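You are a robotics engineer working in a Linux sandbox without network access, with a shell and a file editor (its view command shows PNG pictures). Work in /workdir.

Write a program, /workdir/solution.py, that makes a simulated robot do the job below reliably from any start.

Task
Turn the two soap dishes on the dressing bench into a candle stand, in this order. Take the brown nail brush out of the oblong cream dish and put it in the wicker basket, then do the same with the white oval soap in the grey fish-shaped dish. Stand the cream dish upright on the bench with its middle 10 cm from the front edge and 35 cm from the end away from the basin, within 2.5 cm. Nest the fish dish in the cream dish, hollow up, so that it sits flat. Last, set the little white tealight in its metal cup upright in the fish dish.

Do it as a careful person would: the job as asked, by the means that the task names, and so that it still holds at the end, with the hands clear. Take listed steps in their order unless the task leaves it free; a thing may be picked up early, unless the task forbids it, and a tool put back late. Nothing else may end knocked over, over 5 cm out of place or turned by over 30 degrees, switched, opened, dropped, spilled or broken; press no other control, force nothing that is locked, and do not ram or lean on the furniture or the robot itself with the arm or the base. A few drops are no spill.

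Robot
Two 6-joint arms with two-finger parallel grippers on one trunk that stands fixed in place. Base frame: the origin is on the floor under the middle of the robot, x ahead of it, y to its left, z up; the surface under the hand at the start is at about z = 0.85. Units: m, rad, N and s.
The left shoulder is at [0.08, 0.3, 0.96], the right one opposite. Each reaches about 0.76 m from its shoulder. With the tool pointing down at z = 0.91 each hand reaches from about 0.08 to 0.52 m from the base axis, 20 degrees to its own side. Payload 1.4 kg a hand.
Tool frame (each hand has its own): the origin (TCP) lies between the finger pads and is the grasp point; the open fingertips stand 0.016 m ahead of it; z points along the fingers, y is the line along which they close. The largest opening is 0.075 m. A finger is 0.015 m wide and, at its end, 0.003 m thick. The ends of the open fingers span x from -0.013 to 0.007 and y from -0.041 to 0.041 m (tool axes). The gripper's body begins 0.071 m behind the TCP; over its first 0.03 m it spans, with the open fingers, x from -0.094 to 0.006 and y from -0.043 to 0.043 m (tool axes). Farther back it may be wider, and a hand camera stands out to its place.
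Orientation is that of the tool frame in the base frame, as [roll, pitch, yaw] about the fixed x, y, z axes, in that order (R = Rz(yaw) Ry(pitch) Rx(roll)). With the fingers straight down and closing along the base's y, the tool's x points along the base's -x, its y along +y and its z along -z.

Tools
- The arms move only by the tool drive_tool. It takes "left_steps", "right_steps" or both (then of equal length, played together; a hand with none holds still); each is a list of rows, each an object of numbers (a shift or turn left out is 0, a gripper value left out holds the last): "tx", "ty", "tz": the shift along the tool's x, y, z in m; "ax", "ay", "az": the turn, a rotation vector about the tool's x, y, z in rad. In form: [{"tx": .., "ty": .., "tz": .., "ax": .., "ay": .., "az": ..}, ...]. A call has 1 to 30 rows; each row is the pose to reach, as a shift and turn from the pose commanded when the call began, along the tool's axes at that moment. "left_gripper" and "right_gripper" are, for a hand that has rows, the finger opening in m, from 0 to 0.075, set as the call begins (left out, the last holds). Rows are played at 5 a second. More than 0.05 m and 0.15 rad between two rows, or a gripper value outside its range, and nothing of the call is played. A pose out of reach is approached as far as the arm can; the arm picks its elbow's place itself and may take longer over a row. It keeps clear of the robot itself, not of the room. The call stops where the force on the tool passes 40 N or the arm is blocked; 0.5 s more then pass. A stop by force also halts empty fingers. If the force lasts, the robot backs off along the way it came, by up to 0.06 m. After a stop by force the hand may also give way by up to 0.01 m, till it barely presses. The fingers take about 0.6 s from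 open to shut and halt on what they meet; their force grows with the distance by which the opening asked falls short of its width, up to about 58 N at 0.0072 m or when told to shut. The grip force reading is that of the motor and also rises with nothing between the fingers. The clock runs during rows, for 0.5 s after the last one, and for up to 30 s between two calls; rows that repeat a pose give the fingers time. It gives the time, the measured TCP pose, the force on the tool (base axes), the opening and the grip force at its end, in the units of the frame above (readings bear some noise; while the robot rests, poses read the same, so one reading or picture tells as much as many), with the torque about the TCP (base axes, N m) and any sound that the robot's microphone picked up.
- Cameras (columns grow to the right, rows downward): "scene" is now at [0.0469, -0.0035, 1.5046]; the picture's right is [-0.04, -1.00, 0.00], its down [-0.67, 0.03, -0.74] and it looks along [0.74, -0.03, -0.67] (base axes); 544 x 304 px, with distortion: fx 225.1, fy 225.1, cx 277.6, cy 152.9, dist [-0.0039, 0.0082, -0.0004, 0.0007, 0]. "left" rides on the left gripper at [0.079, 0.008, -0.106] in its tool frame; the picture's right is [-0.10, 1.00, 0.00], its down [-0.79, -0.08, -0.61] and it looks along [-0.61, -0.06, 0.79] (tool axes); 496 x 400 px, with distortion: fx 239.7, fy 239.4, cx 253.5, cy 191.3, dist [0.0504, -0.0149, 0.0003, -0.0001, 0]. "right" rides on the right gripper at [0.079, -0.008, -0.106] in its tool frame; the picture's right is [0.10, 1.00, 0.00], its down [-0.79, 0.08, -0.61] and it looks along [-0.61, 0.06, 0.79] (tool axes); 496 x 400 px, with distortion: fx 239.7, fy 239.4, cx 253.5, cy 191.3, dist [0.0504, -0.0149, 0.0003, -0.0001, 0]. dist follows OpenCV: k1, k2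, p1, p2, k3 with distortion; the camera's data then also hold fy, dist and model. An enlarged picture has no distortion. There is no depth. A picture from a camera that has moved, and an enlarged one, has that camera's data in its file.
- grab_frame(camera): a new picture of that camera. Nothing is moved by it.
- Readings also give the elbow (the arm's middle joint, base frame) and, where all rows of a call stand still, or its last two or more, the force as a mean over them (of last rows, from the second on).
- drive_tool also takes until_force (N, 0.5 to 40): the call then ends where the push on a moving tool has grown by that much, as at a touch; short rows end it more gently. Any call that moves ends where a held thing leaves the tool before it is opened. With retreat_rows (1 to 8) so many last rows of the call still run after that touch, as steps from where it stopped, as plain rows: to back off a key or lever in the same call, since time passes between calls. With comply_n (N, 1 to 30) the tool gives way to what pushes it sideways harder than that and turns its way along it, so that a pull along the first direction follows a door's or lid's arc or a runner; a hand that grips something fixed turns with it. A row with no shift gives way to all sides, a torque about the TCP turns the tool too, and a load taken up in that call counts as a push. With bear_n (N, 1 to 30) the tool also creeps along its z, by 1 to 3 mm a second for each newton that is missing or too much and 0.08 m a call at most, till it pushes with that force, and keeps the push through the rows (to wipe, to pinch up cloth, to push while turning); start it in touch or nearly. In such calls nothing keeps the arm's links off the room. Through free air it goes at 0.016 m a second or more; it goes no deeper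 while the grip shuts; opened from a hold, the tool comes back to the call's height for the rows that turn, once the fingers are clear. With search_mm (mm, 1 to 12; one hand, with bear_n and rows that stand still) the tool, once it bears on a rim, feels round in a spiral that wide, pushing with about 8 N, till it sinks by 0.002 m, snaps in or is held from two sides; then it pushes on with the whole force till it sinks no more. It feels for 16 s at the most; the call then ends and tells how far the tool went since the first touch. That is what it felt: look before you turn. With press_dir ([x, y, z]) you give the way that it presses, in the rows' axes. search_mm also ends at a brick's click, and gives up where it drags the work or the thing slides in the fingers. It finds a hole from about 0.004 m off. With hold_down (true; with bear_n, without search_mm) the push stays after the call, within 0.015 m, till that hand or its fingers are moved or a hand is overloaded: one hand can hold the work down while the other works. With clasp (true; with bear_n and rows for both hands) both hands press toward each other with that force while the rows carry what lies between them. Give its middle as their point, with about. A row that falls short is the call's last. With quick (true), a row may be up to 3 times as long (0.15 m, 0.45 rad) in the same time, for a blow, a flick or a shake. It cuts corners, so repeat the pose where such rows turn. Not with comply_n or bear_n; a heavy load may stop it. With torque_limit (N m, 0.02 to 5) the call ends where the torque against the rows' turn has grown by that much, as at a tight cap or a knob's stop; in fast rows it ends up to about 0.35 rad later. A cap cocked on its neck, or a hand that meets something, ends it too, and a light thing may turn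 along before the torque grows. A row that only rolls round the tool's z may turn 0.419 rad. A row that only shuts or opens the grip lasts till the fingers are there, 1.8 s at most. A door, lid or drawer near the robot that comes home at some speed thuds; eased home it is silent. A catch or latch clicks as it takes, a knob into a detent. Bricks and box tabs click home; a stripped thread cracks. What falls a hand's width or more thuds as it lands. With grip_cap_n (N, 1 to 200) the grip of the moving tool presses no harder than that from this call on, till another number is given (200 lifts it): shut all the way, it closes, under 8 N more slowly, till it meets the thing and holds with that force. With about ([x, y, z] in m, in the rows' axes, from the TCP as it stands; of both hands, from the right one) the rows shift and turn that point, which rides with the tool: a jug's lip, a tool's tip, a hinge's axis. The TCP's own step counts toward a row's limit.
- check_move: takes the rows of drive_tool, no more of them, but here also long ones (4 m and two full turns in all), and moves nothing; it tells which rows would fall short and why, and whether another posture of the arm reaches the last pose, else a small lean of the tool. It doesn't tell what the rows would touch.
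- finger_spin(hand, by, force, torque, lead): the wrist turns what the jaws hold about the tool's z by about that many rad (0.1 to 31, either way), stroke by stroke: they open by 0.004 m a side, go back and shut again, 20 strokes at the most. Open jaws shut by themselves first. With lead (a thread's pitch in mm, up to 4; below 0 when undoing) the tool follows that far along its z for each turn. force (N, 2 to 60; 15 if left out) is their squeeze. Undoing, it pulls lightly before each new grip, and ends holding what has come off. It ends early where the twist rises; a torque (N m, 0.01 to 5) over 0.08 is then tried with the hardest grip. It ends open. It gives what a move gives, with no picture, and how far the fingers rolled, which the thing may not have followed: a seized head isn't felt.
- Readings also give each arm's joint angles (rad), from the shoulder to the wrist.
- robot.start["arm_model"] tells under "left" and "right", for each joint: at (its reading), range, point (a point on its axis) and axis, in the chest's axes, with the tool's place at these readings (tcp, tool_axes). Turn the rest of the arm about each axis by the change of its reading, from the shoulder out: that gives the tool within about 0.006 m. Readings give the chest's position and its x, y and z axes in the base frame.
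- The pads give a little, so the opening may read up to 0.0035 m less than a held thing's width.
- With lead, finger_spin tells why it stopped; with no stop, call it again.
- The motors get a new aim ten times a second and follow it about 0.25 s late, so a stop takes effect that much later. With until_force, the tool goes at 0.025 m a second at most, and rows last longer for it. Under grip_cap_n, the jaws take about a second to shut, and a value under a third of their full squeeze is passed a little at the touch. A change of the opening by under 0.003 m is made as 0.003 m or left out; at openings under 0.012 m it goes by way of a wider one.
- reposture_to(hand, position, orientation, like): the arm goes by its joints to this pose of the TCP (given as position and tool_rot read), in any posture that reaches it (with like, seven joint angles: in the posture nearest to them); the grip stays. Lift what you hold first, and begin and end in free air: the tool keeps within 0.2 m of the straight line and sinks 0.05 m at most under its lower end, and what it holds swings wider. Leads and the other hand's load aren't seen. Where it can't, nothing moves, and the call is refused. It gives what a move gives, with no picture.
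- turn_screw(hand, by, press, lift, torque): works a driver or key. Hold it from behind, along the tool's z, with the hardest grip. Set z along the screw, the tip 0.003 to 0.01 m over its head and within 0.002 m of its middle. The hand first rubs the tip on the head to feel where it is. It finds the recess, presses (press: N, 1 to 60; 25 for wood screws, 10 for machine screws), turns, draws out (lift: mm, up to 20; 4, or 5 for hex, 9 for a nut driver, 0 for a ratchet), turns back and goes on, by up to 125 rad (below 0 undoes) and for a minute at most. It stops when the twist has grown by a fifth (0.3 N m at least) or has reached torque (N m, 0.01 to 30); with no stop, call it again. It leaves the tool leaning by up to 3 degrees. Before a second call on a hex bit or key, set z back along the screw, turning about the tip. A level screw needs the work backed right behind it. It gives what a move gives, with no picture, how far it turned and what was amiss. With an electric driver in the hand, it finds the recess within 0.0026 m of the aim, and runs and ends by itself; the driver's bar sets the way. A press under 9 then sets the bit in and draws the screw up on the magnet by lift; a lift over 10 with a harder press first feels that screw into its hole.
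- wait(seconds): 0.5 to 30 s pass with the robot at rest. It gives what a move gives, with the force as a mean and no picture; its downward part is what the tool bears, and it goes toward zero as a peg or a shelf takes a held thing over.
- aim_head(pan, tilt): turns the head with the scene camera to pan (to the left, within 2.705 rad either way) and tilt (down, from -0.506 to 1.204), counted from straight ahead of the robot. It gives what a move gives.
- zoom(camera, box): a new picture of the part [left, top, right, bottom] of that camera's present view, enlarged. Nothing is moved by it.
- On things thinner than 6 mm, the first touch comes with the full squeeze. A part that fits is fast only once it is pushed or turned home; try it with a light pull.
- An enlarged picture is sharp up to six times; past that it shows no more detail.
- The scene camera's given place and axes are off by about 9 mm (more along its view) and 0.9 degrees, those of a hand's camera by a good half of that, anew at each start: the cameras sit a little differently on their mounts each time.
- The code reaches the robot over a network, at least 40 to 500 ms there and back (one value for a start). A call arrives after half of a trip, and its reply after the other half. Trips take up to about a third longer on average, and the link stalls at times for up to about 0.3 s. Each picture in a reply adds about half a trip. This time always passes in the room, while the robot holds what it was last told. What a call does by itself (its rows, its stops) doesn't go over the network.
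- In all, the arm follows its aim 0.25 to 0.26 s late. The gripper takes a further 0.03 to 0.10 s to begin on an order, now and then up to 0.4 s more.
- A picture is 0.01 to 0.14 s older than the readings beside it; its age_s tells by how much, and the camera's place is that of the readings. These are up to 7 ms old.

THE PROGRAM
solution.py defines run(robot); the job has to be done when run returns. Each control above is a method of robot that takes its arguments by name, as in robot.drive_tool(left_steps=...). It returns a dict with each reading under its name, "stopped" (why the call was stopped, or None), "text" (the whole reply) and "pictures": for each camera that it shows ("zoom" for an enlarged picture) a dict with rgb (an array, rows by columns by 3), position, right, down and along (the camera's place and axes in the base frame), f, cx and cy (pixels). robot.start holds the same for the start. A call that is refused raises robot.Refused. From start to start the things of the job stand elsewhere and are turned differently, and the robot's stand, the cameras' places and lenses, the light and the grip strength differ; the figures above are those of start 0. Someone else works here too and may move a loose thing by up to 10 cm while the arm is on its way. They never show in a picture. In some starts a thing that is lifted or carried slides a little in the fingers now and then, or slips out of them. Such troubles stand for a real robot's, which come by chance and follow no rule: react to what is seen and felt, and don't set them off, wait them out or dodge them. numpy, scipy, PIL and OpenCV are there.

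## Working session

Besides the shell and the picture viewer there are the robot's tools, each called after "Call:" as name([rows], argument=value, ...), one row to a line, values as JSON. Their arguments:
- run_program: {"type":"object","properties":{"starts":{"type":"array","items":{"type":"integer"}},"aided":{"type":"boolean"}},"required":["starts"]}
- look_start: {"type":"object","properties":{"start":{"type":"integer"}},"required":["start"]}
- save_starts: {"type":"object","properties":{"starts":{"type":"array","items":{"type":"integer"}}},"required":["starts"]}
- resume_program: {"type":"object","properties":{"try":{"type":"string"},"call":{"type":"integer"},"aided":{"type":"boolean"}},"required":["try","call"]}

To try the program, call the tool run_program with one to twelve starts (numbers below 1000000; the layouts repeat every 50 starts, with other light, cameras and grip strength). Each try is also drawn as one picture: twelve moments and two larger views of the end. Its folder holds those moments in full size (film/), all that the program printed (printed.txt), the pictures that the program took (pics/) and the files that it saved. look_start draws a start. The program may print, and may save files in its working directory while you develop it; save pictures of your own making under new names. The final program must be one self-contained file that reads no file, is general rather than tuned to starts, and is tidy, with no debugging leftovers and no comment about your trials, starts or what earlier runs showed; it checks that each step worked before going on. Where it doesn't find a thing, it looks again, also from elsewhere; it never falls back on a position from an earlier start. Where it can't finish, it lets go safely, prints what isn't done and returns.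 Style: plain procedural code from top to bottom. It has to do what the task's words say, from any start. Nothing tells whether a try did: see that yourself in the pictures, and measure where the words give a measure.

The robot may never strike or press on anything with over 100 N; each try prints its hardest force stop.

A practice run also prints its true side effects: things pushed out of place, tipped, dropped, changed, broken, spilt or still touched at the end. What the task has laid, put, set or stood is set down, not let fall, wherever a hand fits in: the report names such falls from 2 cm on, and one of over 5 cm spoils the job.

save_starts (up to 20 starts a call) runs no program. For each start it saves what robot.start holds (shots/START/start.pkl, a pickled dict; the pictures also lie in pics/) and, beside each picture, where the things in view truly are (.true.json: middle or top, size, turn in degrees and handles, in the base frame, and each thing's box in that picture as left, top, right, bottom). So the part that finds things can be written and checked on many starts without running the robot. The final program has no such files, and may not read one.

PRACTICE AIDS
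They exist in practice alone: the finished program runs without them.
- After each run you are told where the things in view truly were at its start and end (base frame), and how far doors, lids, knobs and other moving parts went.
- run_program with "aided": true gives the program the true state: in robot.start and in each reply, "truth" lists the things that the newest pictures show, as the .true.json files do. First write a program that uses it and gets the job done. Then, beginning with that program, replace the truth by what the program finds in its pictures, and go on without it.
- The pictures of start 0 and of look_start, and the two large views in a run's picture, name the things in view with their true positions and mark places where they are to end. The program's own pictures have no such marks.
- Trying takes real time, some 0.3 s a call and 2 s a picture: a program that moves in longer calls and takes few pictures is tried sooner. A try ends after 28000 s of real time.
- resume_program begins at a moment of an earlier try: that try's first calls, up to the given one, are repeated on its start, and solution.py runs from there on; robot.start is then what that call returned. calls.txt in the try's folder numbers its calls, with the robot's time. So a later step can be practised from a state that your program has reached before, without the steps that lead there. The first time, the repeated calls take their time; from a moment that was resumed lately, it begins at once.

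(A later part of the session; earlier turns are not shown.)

```bash
cd /workdir; ls; wc -l p1.py p2.py; cat p1.py
```

```text
D.pkl
D2.pkl
S.pkl
S2.pkl
dbg.py
ex.py
exlib.py
grid.py
kin.py
mont.py
p1.py
p1_param.py
p2.py
pics
reach.py
runs
shots
solution.py
start0
t1.py
t2.py
t3.py
t4.py
t5.py
t6.py
t7.py
t8.py
tab.py
vis.py
  343 p1.py
  194 p2.py
  537 total
import itertools

import cv2
import numpy as np
from scipy.spatial.transform import Rotation

BENCH_Z = 0.85

# ---------------------------------------------------------------- poses

def frame(position=(0, 0, 0), rotation=np.eye(3)):
    pose = np.eye(4)
    pose[:3, :3] = rotation
    pose[:3, 3] = position
    return pose


def turn(vector):
    return Rotation.from_rotvec(vector).as_matrix()


def standing(x, y, z, yaw):
    return frame((x, y, z), turn([0, 0, yaw]))


def yaw_of(pose):
    return np.arctan2(pose[1, 0], pose[0, 0])


def lean_of(pose):
    return np.arccos(np.clip(pose[2, 2], -1, 1))


def apply(pose, points):
    """Points (m x 3) carried by one pose or by a stack of poses."""
    return np.asarray(points) @ np.swapaxes(pose[..., :3, :3], -1, -2) + pose[..., None, :3, 3]


def nudge(pose, step):
    """The pose shifted by step[:3] and turned about its own origin by step[3:], in outer axes."""
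    return frame(pose[:3, 3] + step[:3], turn(step[3:]) @ pose[:3, :3])


def step_between(a, b):
    return np.r_[b[:3, 3] - a[:3, 3], Rotation.from_matrix(b[:3, :3] @ a[:3, :3].T).as_rotvec()]


def unit(v):
    return v / (np.linalg.norm(v, axis=-1, keepdims=True) + 1e-12)


inv = np.linalg.inv

# ---------------------------------------------------------------- shapes
# A thing's frame has its origin under its middle, x along its length (the fish's tail at -x) and z up.

EDGE_HEIGHT = dict(cream=0.024, fish=0.029, brush=0.02, soap=0.017, tealight=0.016, basket=0.09)
SYMMETRY = dict(cream=np.pi, fish=2 * np.pi, brush=np.pi, soap=np.pi, tealight=0.0, basket=np.pi)
CREAM_FLOOR, FISH_FLOOR, BASKET_FLOOR = 0.010, 0.004, 0.008


def resample(path, count):
    """Evenly spaced points and tangents along a path."""
    path = np.asarray(path, float)
    length = np.r_[0, np.cumsum(np.linalg.norm(np.diff(path, axis=0), axis=1))]
    at = (np.arange(count) + 0.5) / count * length[-1]
    ahead, behind, points = (np.stack([np.interp(at + d, length, c) for c in path.T], 1) for d in (1e-4, -1e-4, 0))
    return points, unit(ahead - behind)


def oval(a, b, z):
    angle = np.linspace(0, 2 * np.pi, 145)
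    return np.c_[a * np.cos(angle), b * np.sin(angle), np.full(145, z)]


def oblong(a, b, radius, z):
    angle = (np.arange(4)[:, None] + np.linspace(0, 1, 10)).ravel() * np.pi / 2
    middle = np.repeat([[1, 1], [-1, 1], [-1, -1], [1, -1]], 10, 0) * [a - radius, b - radius]
    path = np.c_[middle + radius * np.c_[np.cos(angle), np.sin(angle)], np.full(40, z)]
    return np.r_[path, path[:1]]


def silhouette(points, eye):
    """The outline of a convex cloud of points, anticlockwise as seen from the eye."""
    toward = unit(eye - points.mean(0))
    across = unit(np.cross([0.01, 1, 0.02], toward))
    flat = (points - eye) @ np.c_[across, np.cross(toward, across)] / ((eye - points) @ toward)[:, None]
    hull = cv2.convexHull(flat.astype(np.float32) * 1000, returnPoints=False).ravel()
    return points[np.r_[hull, hull[0]]]


def egg_silhouette(eye):
    radii = np.array([0.0325, 0.0238, 0.0175])
    middle = np.array([0, 0, 0.017])
    away = (eye - middle) / radii
    far = np.linalg.norm(away)
    toward = away / far
    across = unit(np.cross([0.01, 1, 0.02], toward))
    ring = oval(1, 1, 0)[:, :2] @ np.array([across, np.cross(toward, across)])
    return middle + radii * (toward / far + np.sqrt(1 - 1 / far ** 2) * ring)


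def outline(kind, eye):
    """Edges of a thing in its own frame: points, tangents, and how (brightness, warmth, greenness)
    change when crossing each edge outward, scaled so that a clear edge gives about 1 a pixel.
    A thick lip shows its edge a little farther out or lower where it faces the eye."""
    if kind == 'cream':
        edges = [(oblong(0.0623, 0.0449, 0.0254, 0.024), 72, (-30, 0, 0), (0.0004, 0)),
                 (oblong(0.0593, 0.0419, 0.0224, 0.024), 72, (30, 0, 0), (-0.0004, 0))]
    elif kind == 'fish':
        side = np.array([[-0.069, 0.0118, 0.0236], [-0.086, 0.0245, 0.0236]])
        notch = np.array([[-0.0894, 0.019, 0.0236], [-0.0847, 0, 0.0236], [-0.0894, -0.019, 0.0236]])
        edges = [(oval(0.0655, 0.0445, 0.030), 110, (50, 0, -100), (-0.0009, 0))]
        edges += [(path, count, (10, -40, 200), (0, -0.0028))
                  for path, count in ((side, 9), (notch, 14), (side[::-1] * [1, -1, 1], 9))]
    elif kind == 'brush':
        block = np.r_[oblong(0.047, 0.0178, 0.004, 0.0254), oblong(0.047, 0.0178, 0.004, 0.0128)]
        edges = [(silhouette(block, eye), 72, (0, -40, 0), (0, 0))]
    elif kind == 'soap':
        edges = [(egg_silhouette(eye), 56, (-30, 0, 0), (0, 0))]
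    elif kind == 'tealight':
        edges = [(oval(0.0182, 0.0182, 0.0163), 40, (-20, 80, 0), (0, 0.0006))]
    elif kind == 'basket':
        body = np.r_[oblong(0.148, 0.1052, 0.033, 0.093), oblong(0.143, 0.1002, 0.028, 0.1006),
                     oblong(0.1323, 0.0924, 0.0235, 0.0067)]
        edges = [(silhouette(body, eye), 160, (0, -12, -25), (0, 0))]
    elif kind == 'bench':
        edges = [([[0, 0, -0.003], [0, -0.8, -0.003]], 120, (-40, 0, 0), (0, 0))]
    else:
        finger = np.array([[-0.0352, 0.0375, -0.025], [-0.0086, 0.0375, 0.0135], [0.0047, 0.0375, 0.016],
                           [0.0047, 0.0404, 0.016], [0.006, 0.0442, -0.012], [0.007, 0.0506, -0.03]])
        edges = [(path[i:i + 2], count, (10, 0, 0), (0, 0))
                 for path in (finger[::-1], finger * [1, -1, 1]) for i, count in enumerate((12, 8, 3, 8, 12))]
    parts = []
    for path, count, change, (out, up) in edges:
        points, tangents = resample(path, count)
        outward = np.cross(tangents, [0, 0, 1])
        facing = np.tanh(3 * np.sum(outward * unit(eye - points), 1))[:, None]
        parts.append((points + facing * (out * outward + [0, 0, up]), tangents, np.tile(change, (count, 1))))
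    return [np.concatenate(column) for column in zip(*parts)]

# ---------------------------------------------------------------- pictures

def make_view(picture):
    """A distortion-free picture as maps of log brightness, warmth and greenness, with its camera."""
    rgb = picture['rgb']
    f, cx, cy = picture['f'], picture['cx'], picture['cy']
    if 'dist' in picture:
        lens = np.array([[f, 0, cx], [0, picture['fy'], cy], [0, 0, 1]])
        rgb = cv2.undistort(rgb, lens, np.array(picture['dist']), None, np.array([[f, 0, cx], [0, f, cy], [0, 0, 1]]))
    red, green, blue = np.moveaxis(np.log(cv2.GaussianBlur(rgb.astype(np.float32), (0, 0), 0.6) + 8), -1, 0)
    maps = np.dstack([(red + green + blue) / 3, red - blue, green - (red + blue) / 2])
    maps[..., 1:] = cv2.GaussianBlur(maps[..., 1:], (0, 0), 0.8)
    light = maps[..., 0] > np.percentile(maps[..., 0], 50)
    maps -= np.median(maps[light], 0)
    soft = cv2.blur(maps, (5, 5))
    hand = cv2.morphologyEx(((soft[..., 0] < -0.75) & (soft[..., 1] < 0.13)).astype(np.uint8), cv2.MORPH_OPEN,
                            np.ones((3, 3), np.uint8))
    count, label, stats, _ = cv2.connectedComponentsWithStats(hand)
    hand = (hand > 0) & (stats[label, cv2.CC_STAT_AREA] > 1500)
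    free = 1 - cv2.dilate((hand | (rgb.max(2) == 0)).astype(np.uint8), np.ones((11, 11), np.uint8))
    u, _, vt = np.linalg.svd(np.c_[picture['right'], picture['down'], picture['along']])
    return dict(rgb=rgb, maps=maps, free=free.astype(np.float32), f=f, centre=np.array([cx, cy]),
                pose=frame(picture['position'], u @ vt))


def project(view, points, pose=None):
    local = apply(inv(view['pose'] if pose is None else pose), points)
    return view['centre'] + view['f'] * local[..., :2] / np.maximum(local[..., 2:], 1e-3)


def sample(image, pixels):
    pixels = np.clip(pixels, -100, 5000).astype(np.float32)
    flat = pixels.reshape(-1, pixels.shape[-2] if pixels.ndim > 2 else 1, 2)
    values = cv2.remap(image, flat, None, cv2.INTER_LINEAR)
    return values.reshape(pixels.shape[:-1] + image.shape[2:])


def find_edges(view, camera, kind, pose, reach):
    """For each point of a thing's outline, the edges that the picture shows across it within reach pixels."""
    points, tangents, change = outline(kind, apply(inv(pose), [camera[:3, 3]])[0])
    points, tangents = apply(pose, points), tangents @ pose[:3, :3].T
    pixels = project(view, points, camera)
    along = unit(project(view, points + 1e-4 * tangents, camera) - pixels)
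    normal = np.c_[-along[:, 1], along[:, 0]]
    offsets = np.arange(-reach - 1.5, reach + 1.6, 0.5)
    line = pixels[:, None] + offsets[:, None] * normal[:, None]
    profile = sum(sample(view['maps'], line + k * along[:, None]) for k in (-1.3, 0, 1.3)) / 3
    profile = np.einsum('njc,nc->nj', profile, change)
    slope = (profile[:, 3:] - profile[:, :-3]) / 1.5
    before, here, after = slope[:, :-2], slope[:, 1:-1], slope[:, 2:]
    peak = (here > before) & (here >= after) & (here > 0)
    where = offsets[1:-4] + 0.75 + 0.25 * np.where(peak, (after - before) / (2 * here - before - after + 1e-9), 0)
    free = sample(view['free'], line[:, 2:-3]) > 0.99
    strength = np.where(peak & free, here ** 2 / (here ** 2 + 0.25), 0)
    local = apply(inv(camera), points)
    seen = free[:, free.shape[1] // 2] & (local[:, 2] > 0.03)
    pull = view['f'] / local[:, 2:] * np.c_[normal, -np.sum(normal * local[:, :2], 1) / local[:, 2]]
    return dict(points=points, pull=pull @ camera[:3, :3].T, where=where, strength=strength * seen[:, None],
                seen=seen, pixels=pixels, normal=normal)


def match_of(edges):
    """How well an outline lies on edges (0 to 1), and what share of it is in view."""
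    hits = (edges['strength'] * np.exp(-edges['where'] ** 2 / 2.0)).max(1)
    return hits.sum() / max(edges['seen'].sum(), 0.3 * len(hits)), edges['seen'].mean()


def fit(view, things, camera_spread=None, start=None, widths=(6, 3, 1.5, 0.9)):
    """Move things, and the camera if its covariance is given, till their outlines lie on the picture's edges.
    things: list of (kind, expected pose, six standard deviations). Gives the poses, camera first,
    each thing's match and the camera's remaining covariance."""
    expected = [view['pose']] + [pose for _, pose, _ in things]
    slack = np.concatenate([np.zeros(6)] + [s for _, _, s in things])
    prior = np.diag(1 / np.maximum(slack, 1e-6) ** 2)
    if camera_spread is not None:
        prior[:6, :6] = inv(camera_spread + 1e-12 * np.eye(6))
    poses = list(expected if start is None else start)
    for width in widths:
        rows, wheres, strengths = [], [], []
        for i, (kind, _, _) in enumerate(things, 1):
            edges = find_edges(view, poses[0], kind, poses[i], np.ceil(2.5 * width))
            row = np.zeros((len(edges['pull']), len(slack)))
            for k, sign in ((0, -1), (i, 1)):
                arm = edges['points'] - poses[k][:3, 3]
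                row[:, 6 * k:6 * k + 6] = sign * np.c_[edges['pull'], np.cross(arm, edges['pull'])]
            rows.append(row * edges['seen'][:, None])
            wheres.append(edges['where'])
            strengths.append(edges['strength'])
        rows, where, strength = np.concatenate(rows), np.concatenate(wheres), np.concatenate(strengths)
        drift = np.concatenate([step_between(a, b) for a, b in zip(expected, poses)])
        step = np.zeros(len(slack))
        for _ in range(8):
            weight = strength ** 2 * np.exp(-(where - (rows @ step)[:, None]) ** 2 / (2 * width ** 2))
            weight /= (weight.sum(1, keepdims=True) + 0.15) * (1.5 + width ** 2)
            normal = rows.T @ (rows * weight.sum(1)[:, None]) + prior
            step = np.linalg.solve(normal, rows.T @ (weight * where).sum(1) - prior @ drift)
        poses = [nudge(pose, step[6 * k:6 * k + 6]) for k, pose in enumerate(poses)]
    matches = [match_of(find_edges(view, poses[0], thing[0], pose, 3)) for thing, pose in zip(things, poses[1:])]
    return poses, matches, inv(normal)[:6, :6]


def plan_view(view, low, high, z, pitch):
    """The picture laid flat on the plane at height z: maps and visibility over a grid of x and y."""
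    xs, ys = np.arange(low[0], high[0], pitch), np.arange(low[1], high[1], pitch)
    grid = np.dstack(np.meshgrid(xs, ys, [z], indexing='ij'))
    pixels = project(view, grid)
    return xs, ys, sample(view['maps'], pixels), sample(view['free'], pixels) > 0.99


def has_colour(view, kind, pose):
    """Whether the picture has the thing's own brightness, warmth and greenness where it would be."""
    patches = dict(
        cream=[(oblong(0.056, 0.039, 0.02, 0.022), (-1.0, -0.02, 0.012), (0.1, 0.16, 0.06))],
        fish=[(oval(0.058, 0.038, 0.025), (-1.0, -0.06, 0.002), (0.15, 0.1, 0.02)),
              (oval(0.004, 0.008, 0.026) + [-0.078, 0, 0], (-0.9, 0.0, -0.04), (0.1, 0.16, -0.004))],
        brush=[(oblong(0.035, 0.01, 0.005, 0.026), (-1.3, 0.12, 0.01), (-0.1, 0.3, 0.048)),
               (oblong(0.06, 0.034, 0.01, 0.02), (-1.2, -0.1, -0.1), (0.4, 0.2, 0.045))],
        soap=[(oval(0.015, 0.01, 0.025), (-0.25, -0.1, -0.014), (0.6, 0.03, 0.006))],
        tealight=[(oval(0.011, 0.011, 0.016), (-0.35, -0.2, -0.025), (0.6, -0.05, -0.002))],
        basket=[(oblong(0.14, 0.098, 0.03, 0.095), (-1.2, 0.25, 0.03), (0.1, 0.7, 0.12))])[kind]
    for path, low, high in patches:
        pixels = project(view, apply(pose, resample(path, 40)[0]))
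        free = sample(view['free'], pixels) > 0.99
        if free.sum() > 5:
            colour = np.median(sample(view['maps'], pixels[free]), 0)
            if (colour < low).any() or (colour > high).any():
                return False
    return True


def search(view, kind, foot, low, high, keep=4):
    """Look for a thing standing at height foot anywhere in a rectangle. Gives (match, pose), best first."""
    pitch, margin = (0.004, 60) if kind == 'basket' else (0.0015, 70)
    z = foot + EDGE_HEIGHT[kind]
    xs, ys, maps, free = plan_view(view, np.array(low) - margin * pitch, np.array(high) + margin * pitch, z, pitch)
    free = cv2.erode(free.astype(np.uint8), np.ones((5, 5), np.uint8)).astype(np.float32)
    slope_x, slope_y = np.gradient(cv2.GaussianBlur(maps, (0, 0), 0.8), axis=(0, 1))
    if kind != 'basket':
        free *= cv2.blur(maps[..., 1], (7, 7)) < 0.27
    eye, middle = view['pose'][:3, 3], (np.array(low) + high) / 2
    rows, columns = len(xs) - 2 * margin, len(ys) - 2 * margin
    responses, best, best_yaw = {}, np.full((rows, columns), -1.0), np.zeros((rows, columns))
    for yaw in np.arange(0, SYMMETRY[kind] + 0.01, np.radians(7.5)):
        pose = standing(*middle, foot, yaw)
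        points, tangents, change = (part[::2] for part in outline(kind, apply(inv(pose), [eye])[0]))
        rays = [apply(pose, points + k * tangents) - eye for k in (0, 1e-4)]
        flat, ahead = (eye[:2] + ray[:, :2] * (z - eye[2]) / ray[:, 2:] for ray in rays)
        sectors = np.round(np.arctan2(*(ahead - flat).T[::-1]) / np.pi * 8 - 4).astype(int) % 16
        cells = np.clip(np.round((flat - middle) / pitch).astype(int) + margin, 0, 2 * margin)
        total = np.zeros((rows, columns), np.float32)
        for (i, j), sector, weights in zip(cells, sectors, change.astype(np.float32)):
            key = (sector, weights.tobytes())
            if key not in responses:
                gx, gy = slope_x @ weights, slope_y @ weights
                across = np.maximum(gx * np.cos(sector * np.pi / 8) + gy * np.sin(sector * np.pi / 8), 0)
                response = free * across ** 4 / (gx * gx + gy * gy + 0.1) ** 2
                responses[key] = cv2.blur(cv2.dilate(response.astype(np.float32), np.ones((3, 3), np.uint8)), (3, 3))
            total += responses[key][i:i + rows, j:j + columns]
        best_yaw[total > best] = yaw
        best = np.maximum(best, total)
    found = []
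    for _ in range(keep):
        i, j = np.unravel_index(best.argmax(), best.shape)
        guess = standing(xs[i + margin], ys[j + margin], foot, best_yaw[i, j])
        best[max(i - 6, 0):i + 7, max(j - 6, 0):j + 7] = -1
        slack = np.array([0.02, 0.02, 0, 0, 0, 0.3 if SYMMETRY[kind] else 0])
        poses, [(match, seen)], _ = fit(view, [(kind, guess, slack)], widths=(4, 2.5, 1.5, 0.9))
        found.append((match * min(1, seen / 0.8) * has_colour(view, kind, poses[1]), poses[1]))
    return sorted(found, key=lambda hit: -hit[0])


def straight_steps(slope, stations, middle, slants):
    """For each row of a slope map, the step that shows along most of a straight line through it, and the line's slant."""
    steps = []
    for slant in slants:
        cuts = np.array([np.roll(slope[:, j], -int(round(slant * (j - middle)))) for j in stations])
        count = np.isfinite(cuts).sum(0)
        typical = np.take_along_axis(np.sort(cuts, 0), (0.3 * count).astype(int)[None], 0)[0]
        steps.append(np.where(count > 0.5 * len(stations), typical, 0))
    step = np.max(steps, 0)
    return step * (step == cv2.dilate(step, np.ones((15, 1)))[:, 0]), slants[np.argmax(steps, 0)]


def find_bench_corner(view):
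    """The corner of the bench top between its front edge and the end away from the basin,
    as a frame with x pointing to the back. None if either edge does not show."""
    pitch = 0.001
    xs, ys, maps, free = plan_view(view, (0.15, -0.2), (0.95, 0.65), BENCH_Z - 0.002, pitch)
    light = np.where(free, cv2.GaussianBlur(maps[..., 0], (0, 0), 1.2), np.nan)
    step, slant = straight_steps(np.gradient(light, axis=0), range(0, 500, 4), 250, np.arange(-0.1, 0.1, 0.004))
    fronts = np.flatnonzero((step > 0.012) & (xs < 0.6))
    if not len(fronts):
        return None
    i = fronts[-1]
    yaw = -np.arctan(slant[i])
    light[cv2.dilate(maps[..., 1], np.ones((9, 9))) > 0.2] = np.nan
    step, _ = straight_steps(-np.gradient(light, axis=1).T, range(i + 15, min(i + 380, len(xs)), 3), i,
                             np.tan(yaw) + np.arange(-0.032, 0.033, 0.004))
    ends = np.flatnonzero((step > 0.005) & (ys > 0.15))
    if not len(ends):
        return None
    return standing(xs[i] + slant[i] * (ys[ends[0]] - ys[250]), ys[ends[0]] + 0.004, BENCH_Z, yaw)
```

```bash
cd /workdir; cat p2.py; cat t7.py; cat dbg.py; cat vis.py
```

```text
# ---------------------------------------------------------------- the arms

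SHOULDER = np.array([0.06, 0.3, 0.96])
UPPER_ARM, FOREARM, ELBOW_BEND = 0.264, np.hypot(0.06, 0.245), np.arctan2(0.06, 0.245)
JOINT_POINTS = np.array([[0, 0, 0], [0.02, 0, 0], [0.02, 0, 0.264], [-0.04, 0, 0.509], [-0.04, 0, 0.5829], [-0.04, 0, 0.5829]])
JOINT_LOW = np.array([-2.5, -1.5, 0.5, -1.52, 0.08, -2.03])
JOINT_HIGH = np.array([2.5, 2.0, 3.0, 1.52, 3.06, 2.03])
HEAD = np.array([0.04, 0.0, 1.49])
FULL_OPENING = 0.075


def tool_pose(position, heading, tilt, roll=0.0):
    """A tool that points down, leaned by tilt toward heading, and rolled about its fingers. Takes arrays too."""
    angles = np.stack(np.broadcast_arrays(heading, np.pi - tilt, roll), -1)
    pose = np.tile(np.eye(4), angles.shape[:-1] + (1, 1))
    pose[..., :3, :3] = Rotation.from_euler('ZYZ', angles).as_matrix()
    pose[..., :3, 3] = position
    return pose


def forward(side, joints):
    axes = np.array([[0, 0, -side], [0, 1, 0], [0, 1, 0], [0, 1, 0], [-side, 0, 0], [0, 0, -side]])
    pose = frame(SHOULDER * [1, side, 1])
    for point, rotation in zip(JOINT_POINTS, turn(axes * joints[:, None])):
        pose = pose @ frame(point - rotation @ point, rotation)
    return pose @ frame((0.004, 0, 0.7493))


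def backward(side, pose):
    """Joint angles for one pose or a stack of them, and by how much each lies within the arm's stretch."""
    axes = pose[..., :3, :3]
    wrist = pose[..., :3, 3] - 0.044 * axes[..., 0] - 0.1664 * axes[..., 2] - SHOULDER * [1, side, 1]
    heading = np.arctan2(wrist[..., 1], wrist[..., 0])
    cos, sin = np.cos(heading)[..., None], np.sin(heading)[..., None]
    ahead, aside = cos * axes[..., 0, :] + sin * axes[..., 1, :], cos * axes[..., 1, :] - sin * axes[..., 0, :]
    pitch = np.arctan2(ahead[..., 2], axes[..., 2, 2]) % (2 * np.pi)
    out = np.hypot(wrist[..., 0], wrist[..., 1]) - 0.02 - 0.0739 * np.sin(pitch)
    up = wrist[..., 2] - 0.0739 * np.cos(pitch)
    span = np.hypot(out, up)
    bend = np.arccos(np.clip((span ** 2 - UPPER_ARM ** 2 - FOREARM ** 2) / (2 * UPPER_ARM * FOREARM), -1, 1))
    shoulder = np.arctan2(out, up) - np.arctan2(FOREARM * np.sin(bend), UPPER_ARM + FOREARM * np.cos(bend))
    joints = np.stack([-side * heading, shoulder, bend + ELBOW_BEND, pitch - shoulder - bend - ELBOW_BEND,
                       np.pi / 2 + side * np.arcsin(np.clip(aside[..., 2], -1, 1)),
                       -side * np.arctan2(aside[..., 0], aside[..., 1])], -1)
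    return joints, UPPER_ARM + FOREARM - span


def new_arm(name, reading):
    """An arm's state. Its error holds what the hand camera has shown to be wrong with the readings: six joint
    offsets, a shift and turn of the arm against the head camera's picture of the room, and a shift of the tool."""
    arm = dict(name=name, side=1 if name == 'left' else -1, error=np.zeros(15), mount=None, held=None,
               spread=np.diag(np.repeat([0.03, 0.03, 0.012, 0.016, 0.005], 3) ** 2))
    take_reading(arm, reading)
    arm['command'] = arm['read']
    return arm


def take_reading(arm, reading):
    name = arm['name']
    arm['read'] = frame(reading[name + '_position'], Rotation.from_euler('xyz', reading[name + '_tool_rot']).as_matrix())
    arm['opening'] = reading[name + '_grip_width']


def room_shift(error):
    return nudge(frame(HEAD), error[6:12]) @ frame(-HEAD)


def true_pose(arm, joints, error=None):
    error = arm['error'] if error is None else error
    return room_shift(error) @ forward(arm['side'], joints + error[:6]) @ frame(error[12:])


def joints_now(arm):
    return backward(arm['side'], arm['read'])[0]


def where(arm):
    return true_pose(arm, joints_now(arm))


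def joints_for(arm, pose):
    """The joint readings that put the tool truly at these poses, and the reach to spare (below 0: out of reach)."""
    joints, spare = backward(arm['side'], inv(room_shift(arm['error'])) @ pose @ frame(-arm['error'][12:]))
    joints = joints - arm['error'][:6]
    room = np.minimum(joints - JOINT_LOW, JOINT_HIGH - joints)
    room[..., 2] = np.where(spare > 0.001, room[..., 2] * 0.7, spare * 10 - 0.1)
    return joints, room.min(-1) * 0.1


def drive(robot, arm, commands, **options):
    """Play commanded poses, one a row. Gives False where the robot stopped short."""
    for first in range(0, len(commands), 30):
        rows = []
        for pose in commands[first:first + 30]:
            relative = inv(arm['command']) @ pose
            numbers = np.r_[relative[:3, 3], Rotation.from_matrix(relative[:3, :3]).as_rotvec()]
            rows.append(dict(zip(('tx', 'ty', 'tz', 'ax', 'ay', 'az'), map(float, numbers))))
        reply = robot.drive_tool(**{arm['name'] + '_steps': rows}, **options)
        take_reading(arm, reply)
        arm['command'] = pose
        if reply['stopped'] or 'out of reach' in reply['text']:
            arm['command'] = arm['read']
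            return False
    return True


def blend(a, b, share):
    return nudge(a, share * step_between(a, b))


def follow(robot, arm, path, speed=0.15, lag=np.zeros(6), **options):
    """Move smoothly through a list of joint readings, easing in and out. lag is added to the last command."""
    poses = [forward(arm['side'], joints) for joints in [joints_now(arm)] + list(path)]
    first_lag = step_between(poses[0], arm['command'])
    steps = np.array([step_between(a, b) for a, b in zip(poses, poses[1:])])
    rows = np.maximum(np.linalg.norm(steps[:, :3], axis=1) / (0.2 * speed), np.linalg.norm(steps[:, 3:], axis=1) / 0.11)
    rows = np.r_[0, np.cumsum(rows + 1e-6)]
    count = int(1.2 * rows[-1]) + 2
    commands = []
    for share in np.arange(1, count + 1) / count:
        share -= 0.2 * np.sin(2 * np.pi * share) / (2 * np.pi)
        at = np.interp(share * rows[-1], rows, np.arange(len(rows)))
        i = min(int(at), len(poses) - 2)
        commands.append(nudge(blend(poses[i], poses[i + 1], at - i), (1 - share) * first_lag + share * lag))
    return drive(robot, arm, commands, **options)


def straight(arm, start, end):
    """Joint readings along the straight line between two true poses, and the least reach to spare."""
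    count = 2 + int(np.abs(step_between(start, end) / np.repeat([0.015, 0.1], 3)).max())
    joints, spare = joints_for(arm, np.array([blend(start, end, (i + 1) / count) for i in range(count)]))
    return np.clip(joints, JOINT_LOW - 0.01, JOINT_HIGH + 0.01), spare.min()


def glide(robot, arm, pose, speed=0.08, keep_lag=False, **options):
    """A straight move. With keep_lag the command stays as far ahead of the tool as it is now."""
    lag = step_between(arm['read'], arm['command']) if keep_lag else np.zeros(6)
    return follow(robot, arm, straight(arm, where(arm), pose)[0], speed, lag, **options)


def settle(robot, arm, pose, tolerance=0.0012, tries=3):
    """Make up for the joints' friction: add what the tool misses a pose by to the command."""
    wanted = forward(arm['side'], np.clip(joints_for(arm, pose)[0], JOINT_LOW - 0.01, JOINT_HIGH + 0.01))
    for _ in range(tries):
        miss = step_between(arm['read'], wanted)
        if np.linalg.norm(miss[:3]) < tolerance and np.linalg.norm(miss[3:]) < 0.025:
            break
        lag = np.clip(step_between(wanted, arm['command']) + miss * np.repeat([1, 0.6], 3),
                      -np.repeat([0.011, 0.04], 3), np.repeat([0.011, 0.04], 3))
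        if not drive(robot, arm, [blend(arm['command'], nudge(wanted, lag), share) for share in (0.5, 1)]):
            return False
    return True


def set_fingers(robot, arm, opening, squeeze=200, rows=3):
    return drive(robot, arm, [arm['command']] * rows, grip_cap_n=squeeze, **{arm['name'] + '_gripper': float(opening)})

# ---------------------------------------------------------------- the hand cameras

def hand_view(robot, arm):
    """A picture of the hand's camera, placed where the camera is believed to be."""
    view = make_view(robot.grab_frame(camera=arm['name'])['pictures'][arm['name']])
    view['pose'] = where(arm) @ arm['mount']
    return view


def calibrate_mount(robot, arm):
    """Find where the camera sits on the hand from the outline of the open fingers."""
    view = make_view(robot.grab_frame(camera=arm['name'])['pictures'][arm['name']])
    view['pose'] = inv(arm['read']) @ view['pose']
    view['free'][:] = 1
    poses, [(match, _)], _ = fit(view, [('fingers', np.eye(4), np.zeros(6))], np.diag(np.repeat([0.005, 0.007], 3) ** 2),
                                 widths=(10, 6, 3, 1.5, 1))
    arm['mount'] = poses[0] if match > 0.6 else view['pose']
    return match > 0.6


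def camera_doubt(arm):
    """How the camera's pose follows the arm's error, and that error's covariance after one more move."""
    joints = joints_now(arm)
    camera = true_pose(arm, joints) @ arm['mount']
    slopes = np.array([step_between(camera, true_pose(arm, joints, arm['error'] + 1e-5 * e) @ arm['mount'])
                       for e in np.eye(15)]).T / 1e-5
    return slopes, arm['spread'] + np.diag(np.repeat([0.002, 0.004, 0.0015, 0.0, 0.0005], 3) ** 2)


def learn_from(arm, camera, remaining):
    """Correct the arm's error so that its camera is where a picture shows it to be."""
    slopes, spread = camera_doubt(arm)
    gain = spread @ slopes.T @ inv(slopes @ spread @ slopes.T)
    for _ in range(2):
        arm['error'] = arm['error'] + gain @ step_between(where(arm) @ arm['mount'], camera)
    arm['spread'] = spread - gain @ slopes @ spread + gain @ remaining @ gain.T
import p1 as P,time
from p1 import *
from dbg import *
D=pickle.load(open('D2.pkl','rb'))
for run,n,c,r,things,p,m,C in D:
    if n not in('s_l','s_r','left_1','right_1'): continue
    v=make_view(c);v['pose']=p[0];o=[]
    for (k,T,_),mm in zip(things,m):
        if k=='bench':
            if n=='s_l': B=find_bench_corner(v);o.append('bench %s'%(None if B is None else (step_between(T,B)[[0,1,5]]*1000).round()))
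            continue
        if n[0]!='s' and mm[1]<0.7: continue
        t=time.time();lo,hi=((0.3,-0.45),(0.8,0.45)) if n[0]=='s' else (T[:2,3]-0.12,T[:2,3]+0.12)
        f=search(v,k,T[2,3],lo,hi);d=[np.linalg.norm(h[1][:2,3]-T[:2,3]) for h in f]
        good=[h[0] for h,x in zip(f,d) if x<0.006];bad=[h[0] for h,x in zip(f,d) if x>=0.006]
        o.append('%s(%.1f) %.2f/%.2f %.0fmm %.1fs'%(k[:4],mm[1],max(good+[0]),max(bad+[0]),d[0]*1000,time.time()-t))
    print(run[9:],n,' | '.join(o))
from vis import load,mont
import json,pickle
def draw(P,view,things,cam=None,s=2,crop=None):
    cv2,np=P.cv2,P.np
    im=cv2.resize(view['rgb'],None,fx=s,fy=s,interpolation=cv2.INTER_CUBIC)
    cam=view['pose'] if cam is None else cam
    for k,T in things:
        e=P.find_edges(view,cam,k,T,3)
        h=(e['strength']*np.exp(-e['where']**2/2)).max(1)
        for u,a,sn in zip(e['pixels'],h,e['seen']):
            if np.abs(u).max()<3000: cv2.circle(im,(int((u[0]+.5)*s),int((u[1]+.5)*s)),1 if s>2 else 0,((0,255,0) if a>0.4 else (255,0,0)) if sn else (0,0,255),-1)
    if crop is not None:
        u=P.project(view,[crop[0]],cam)[0]*s;h=crop[1]*s
        im=cv2.getRectSubPix(im,(int(2*h),int(2*h)),(float(u[0]),float(u[1])))
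    return im
def truthposes(P,tl):
    np=P.np;tr={t['name']:t for t in tl if 'centre' in t and 'yaw' in t};o={}
    for k,n in dict(cream='soap dish',fish='fish soap dish',brush='worn nail brush',soap='guest soap',tealight='tealight',basket='guest basket').items():
        if n in tr:
            t=tr[n];y=np.radians(t['yaw'])+np.pi;c=t['centre']
            o[k]=P.standing(c[0],c[1],t['foot_top_z'][0],y)
            if k=='fish': o[k]=o[k]@P.frame((0.011,0,0))
    for t in tl:
        if t['name']=='guest basket' and 'top' in t: o['basket']=P.standing(t['top'][0],t['top'][1],0.85,np.radians(t['yaw']))
    return o
import pickle,cv2,numpy as np,json
from scipy.spatial.transform import Rotation as Rot
def load(run,n): return pickle.load(open(f'/workdir/runs/{run}/{n}.pkl','rb'))
def campose(c):
    T=np.eye(4);R=np.c_[c['right'],c['down'],c['along']];u,_,v=np.linalg.svd(R);T[:3,:3]=u@v;T[:3,3]=c['position'];return T
def undist(c):
    if 'dist' not in c: return c['rgb']
    K=np.array([[c['f'],0,c['cx']],[0,c['fy'],c['cy']],[0,0,1]]);K2=K.copy();K2[1,1]=c['f']
    return cv2.undistort(c['rgb'],K,np.array(c['dist']),None,K2)
def proj(c,P,T=None):
    T=campose(c) if T is None else T
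    d=(np.atleast_2d(P)-T[:3,3])@T[:3,:3]
    return np.c_[c['cx']+c['f']*d[:,0]/d[:,2],c['cy']+c['f']*d[:,1]/d[:,2]]
def ortho(c,ctr,half,z,res,T=None):
    n=int(2*half/res);g=(np.arange(n)-(n-1)/2)*res
    X,Y=np.meshgrid(ctr[0]-g,ctr[1]-g,indexing='ij')
    u=proj(c,np.c_[X.ravel(),Y.ravel(),np.full(n*n,z)],T).astype(np.float32).reshape(n,n,2)
    return cv2.remap(undist(c),u[...,0],u[...,1],cv2.INTER_CUBIC)
def mont(ims,cols,f='pics/m.png',s=1):
    h=max(m.shape[0] for m in ims);w=max(m.shape[1] for m in ims);W=np.zeros((h*((len(ims)+cols-1)//cols),w*cols,3),np.uint8)
    for i,m in enumerate(ims): W[i//cols*h:i//cols*h+m.shape[0],i%cols*w:i%cols*w+m.shape[1]]=m if m.ndim==3 else m[...,None]
    if s!=1: W=cv2.resize(W,None,fx=s,fy=s,interpolation=cv2.INTER_AREA if s<1 else cv2.INTER_CUBIC)
    cv2.imwrite('/workdir/'+f,W[...,::-1])
```

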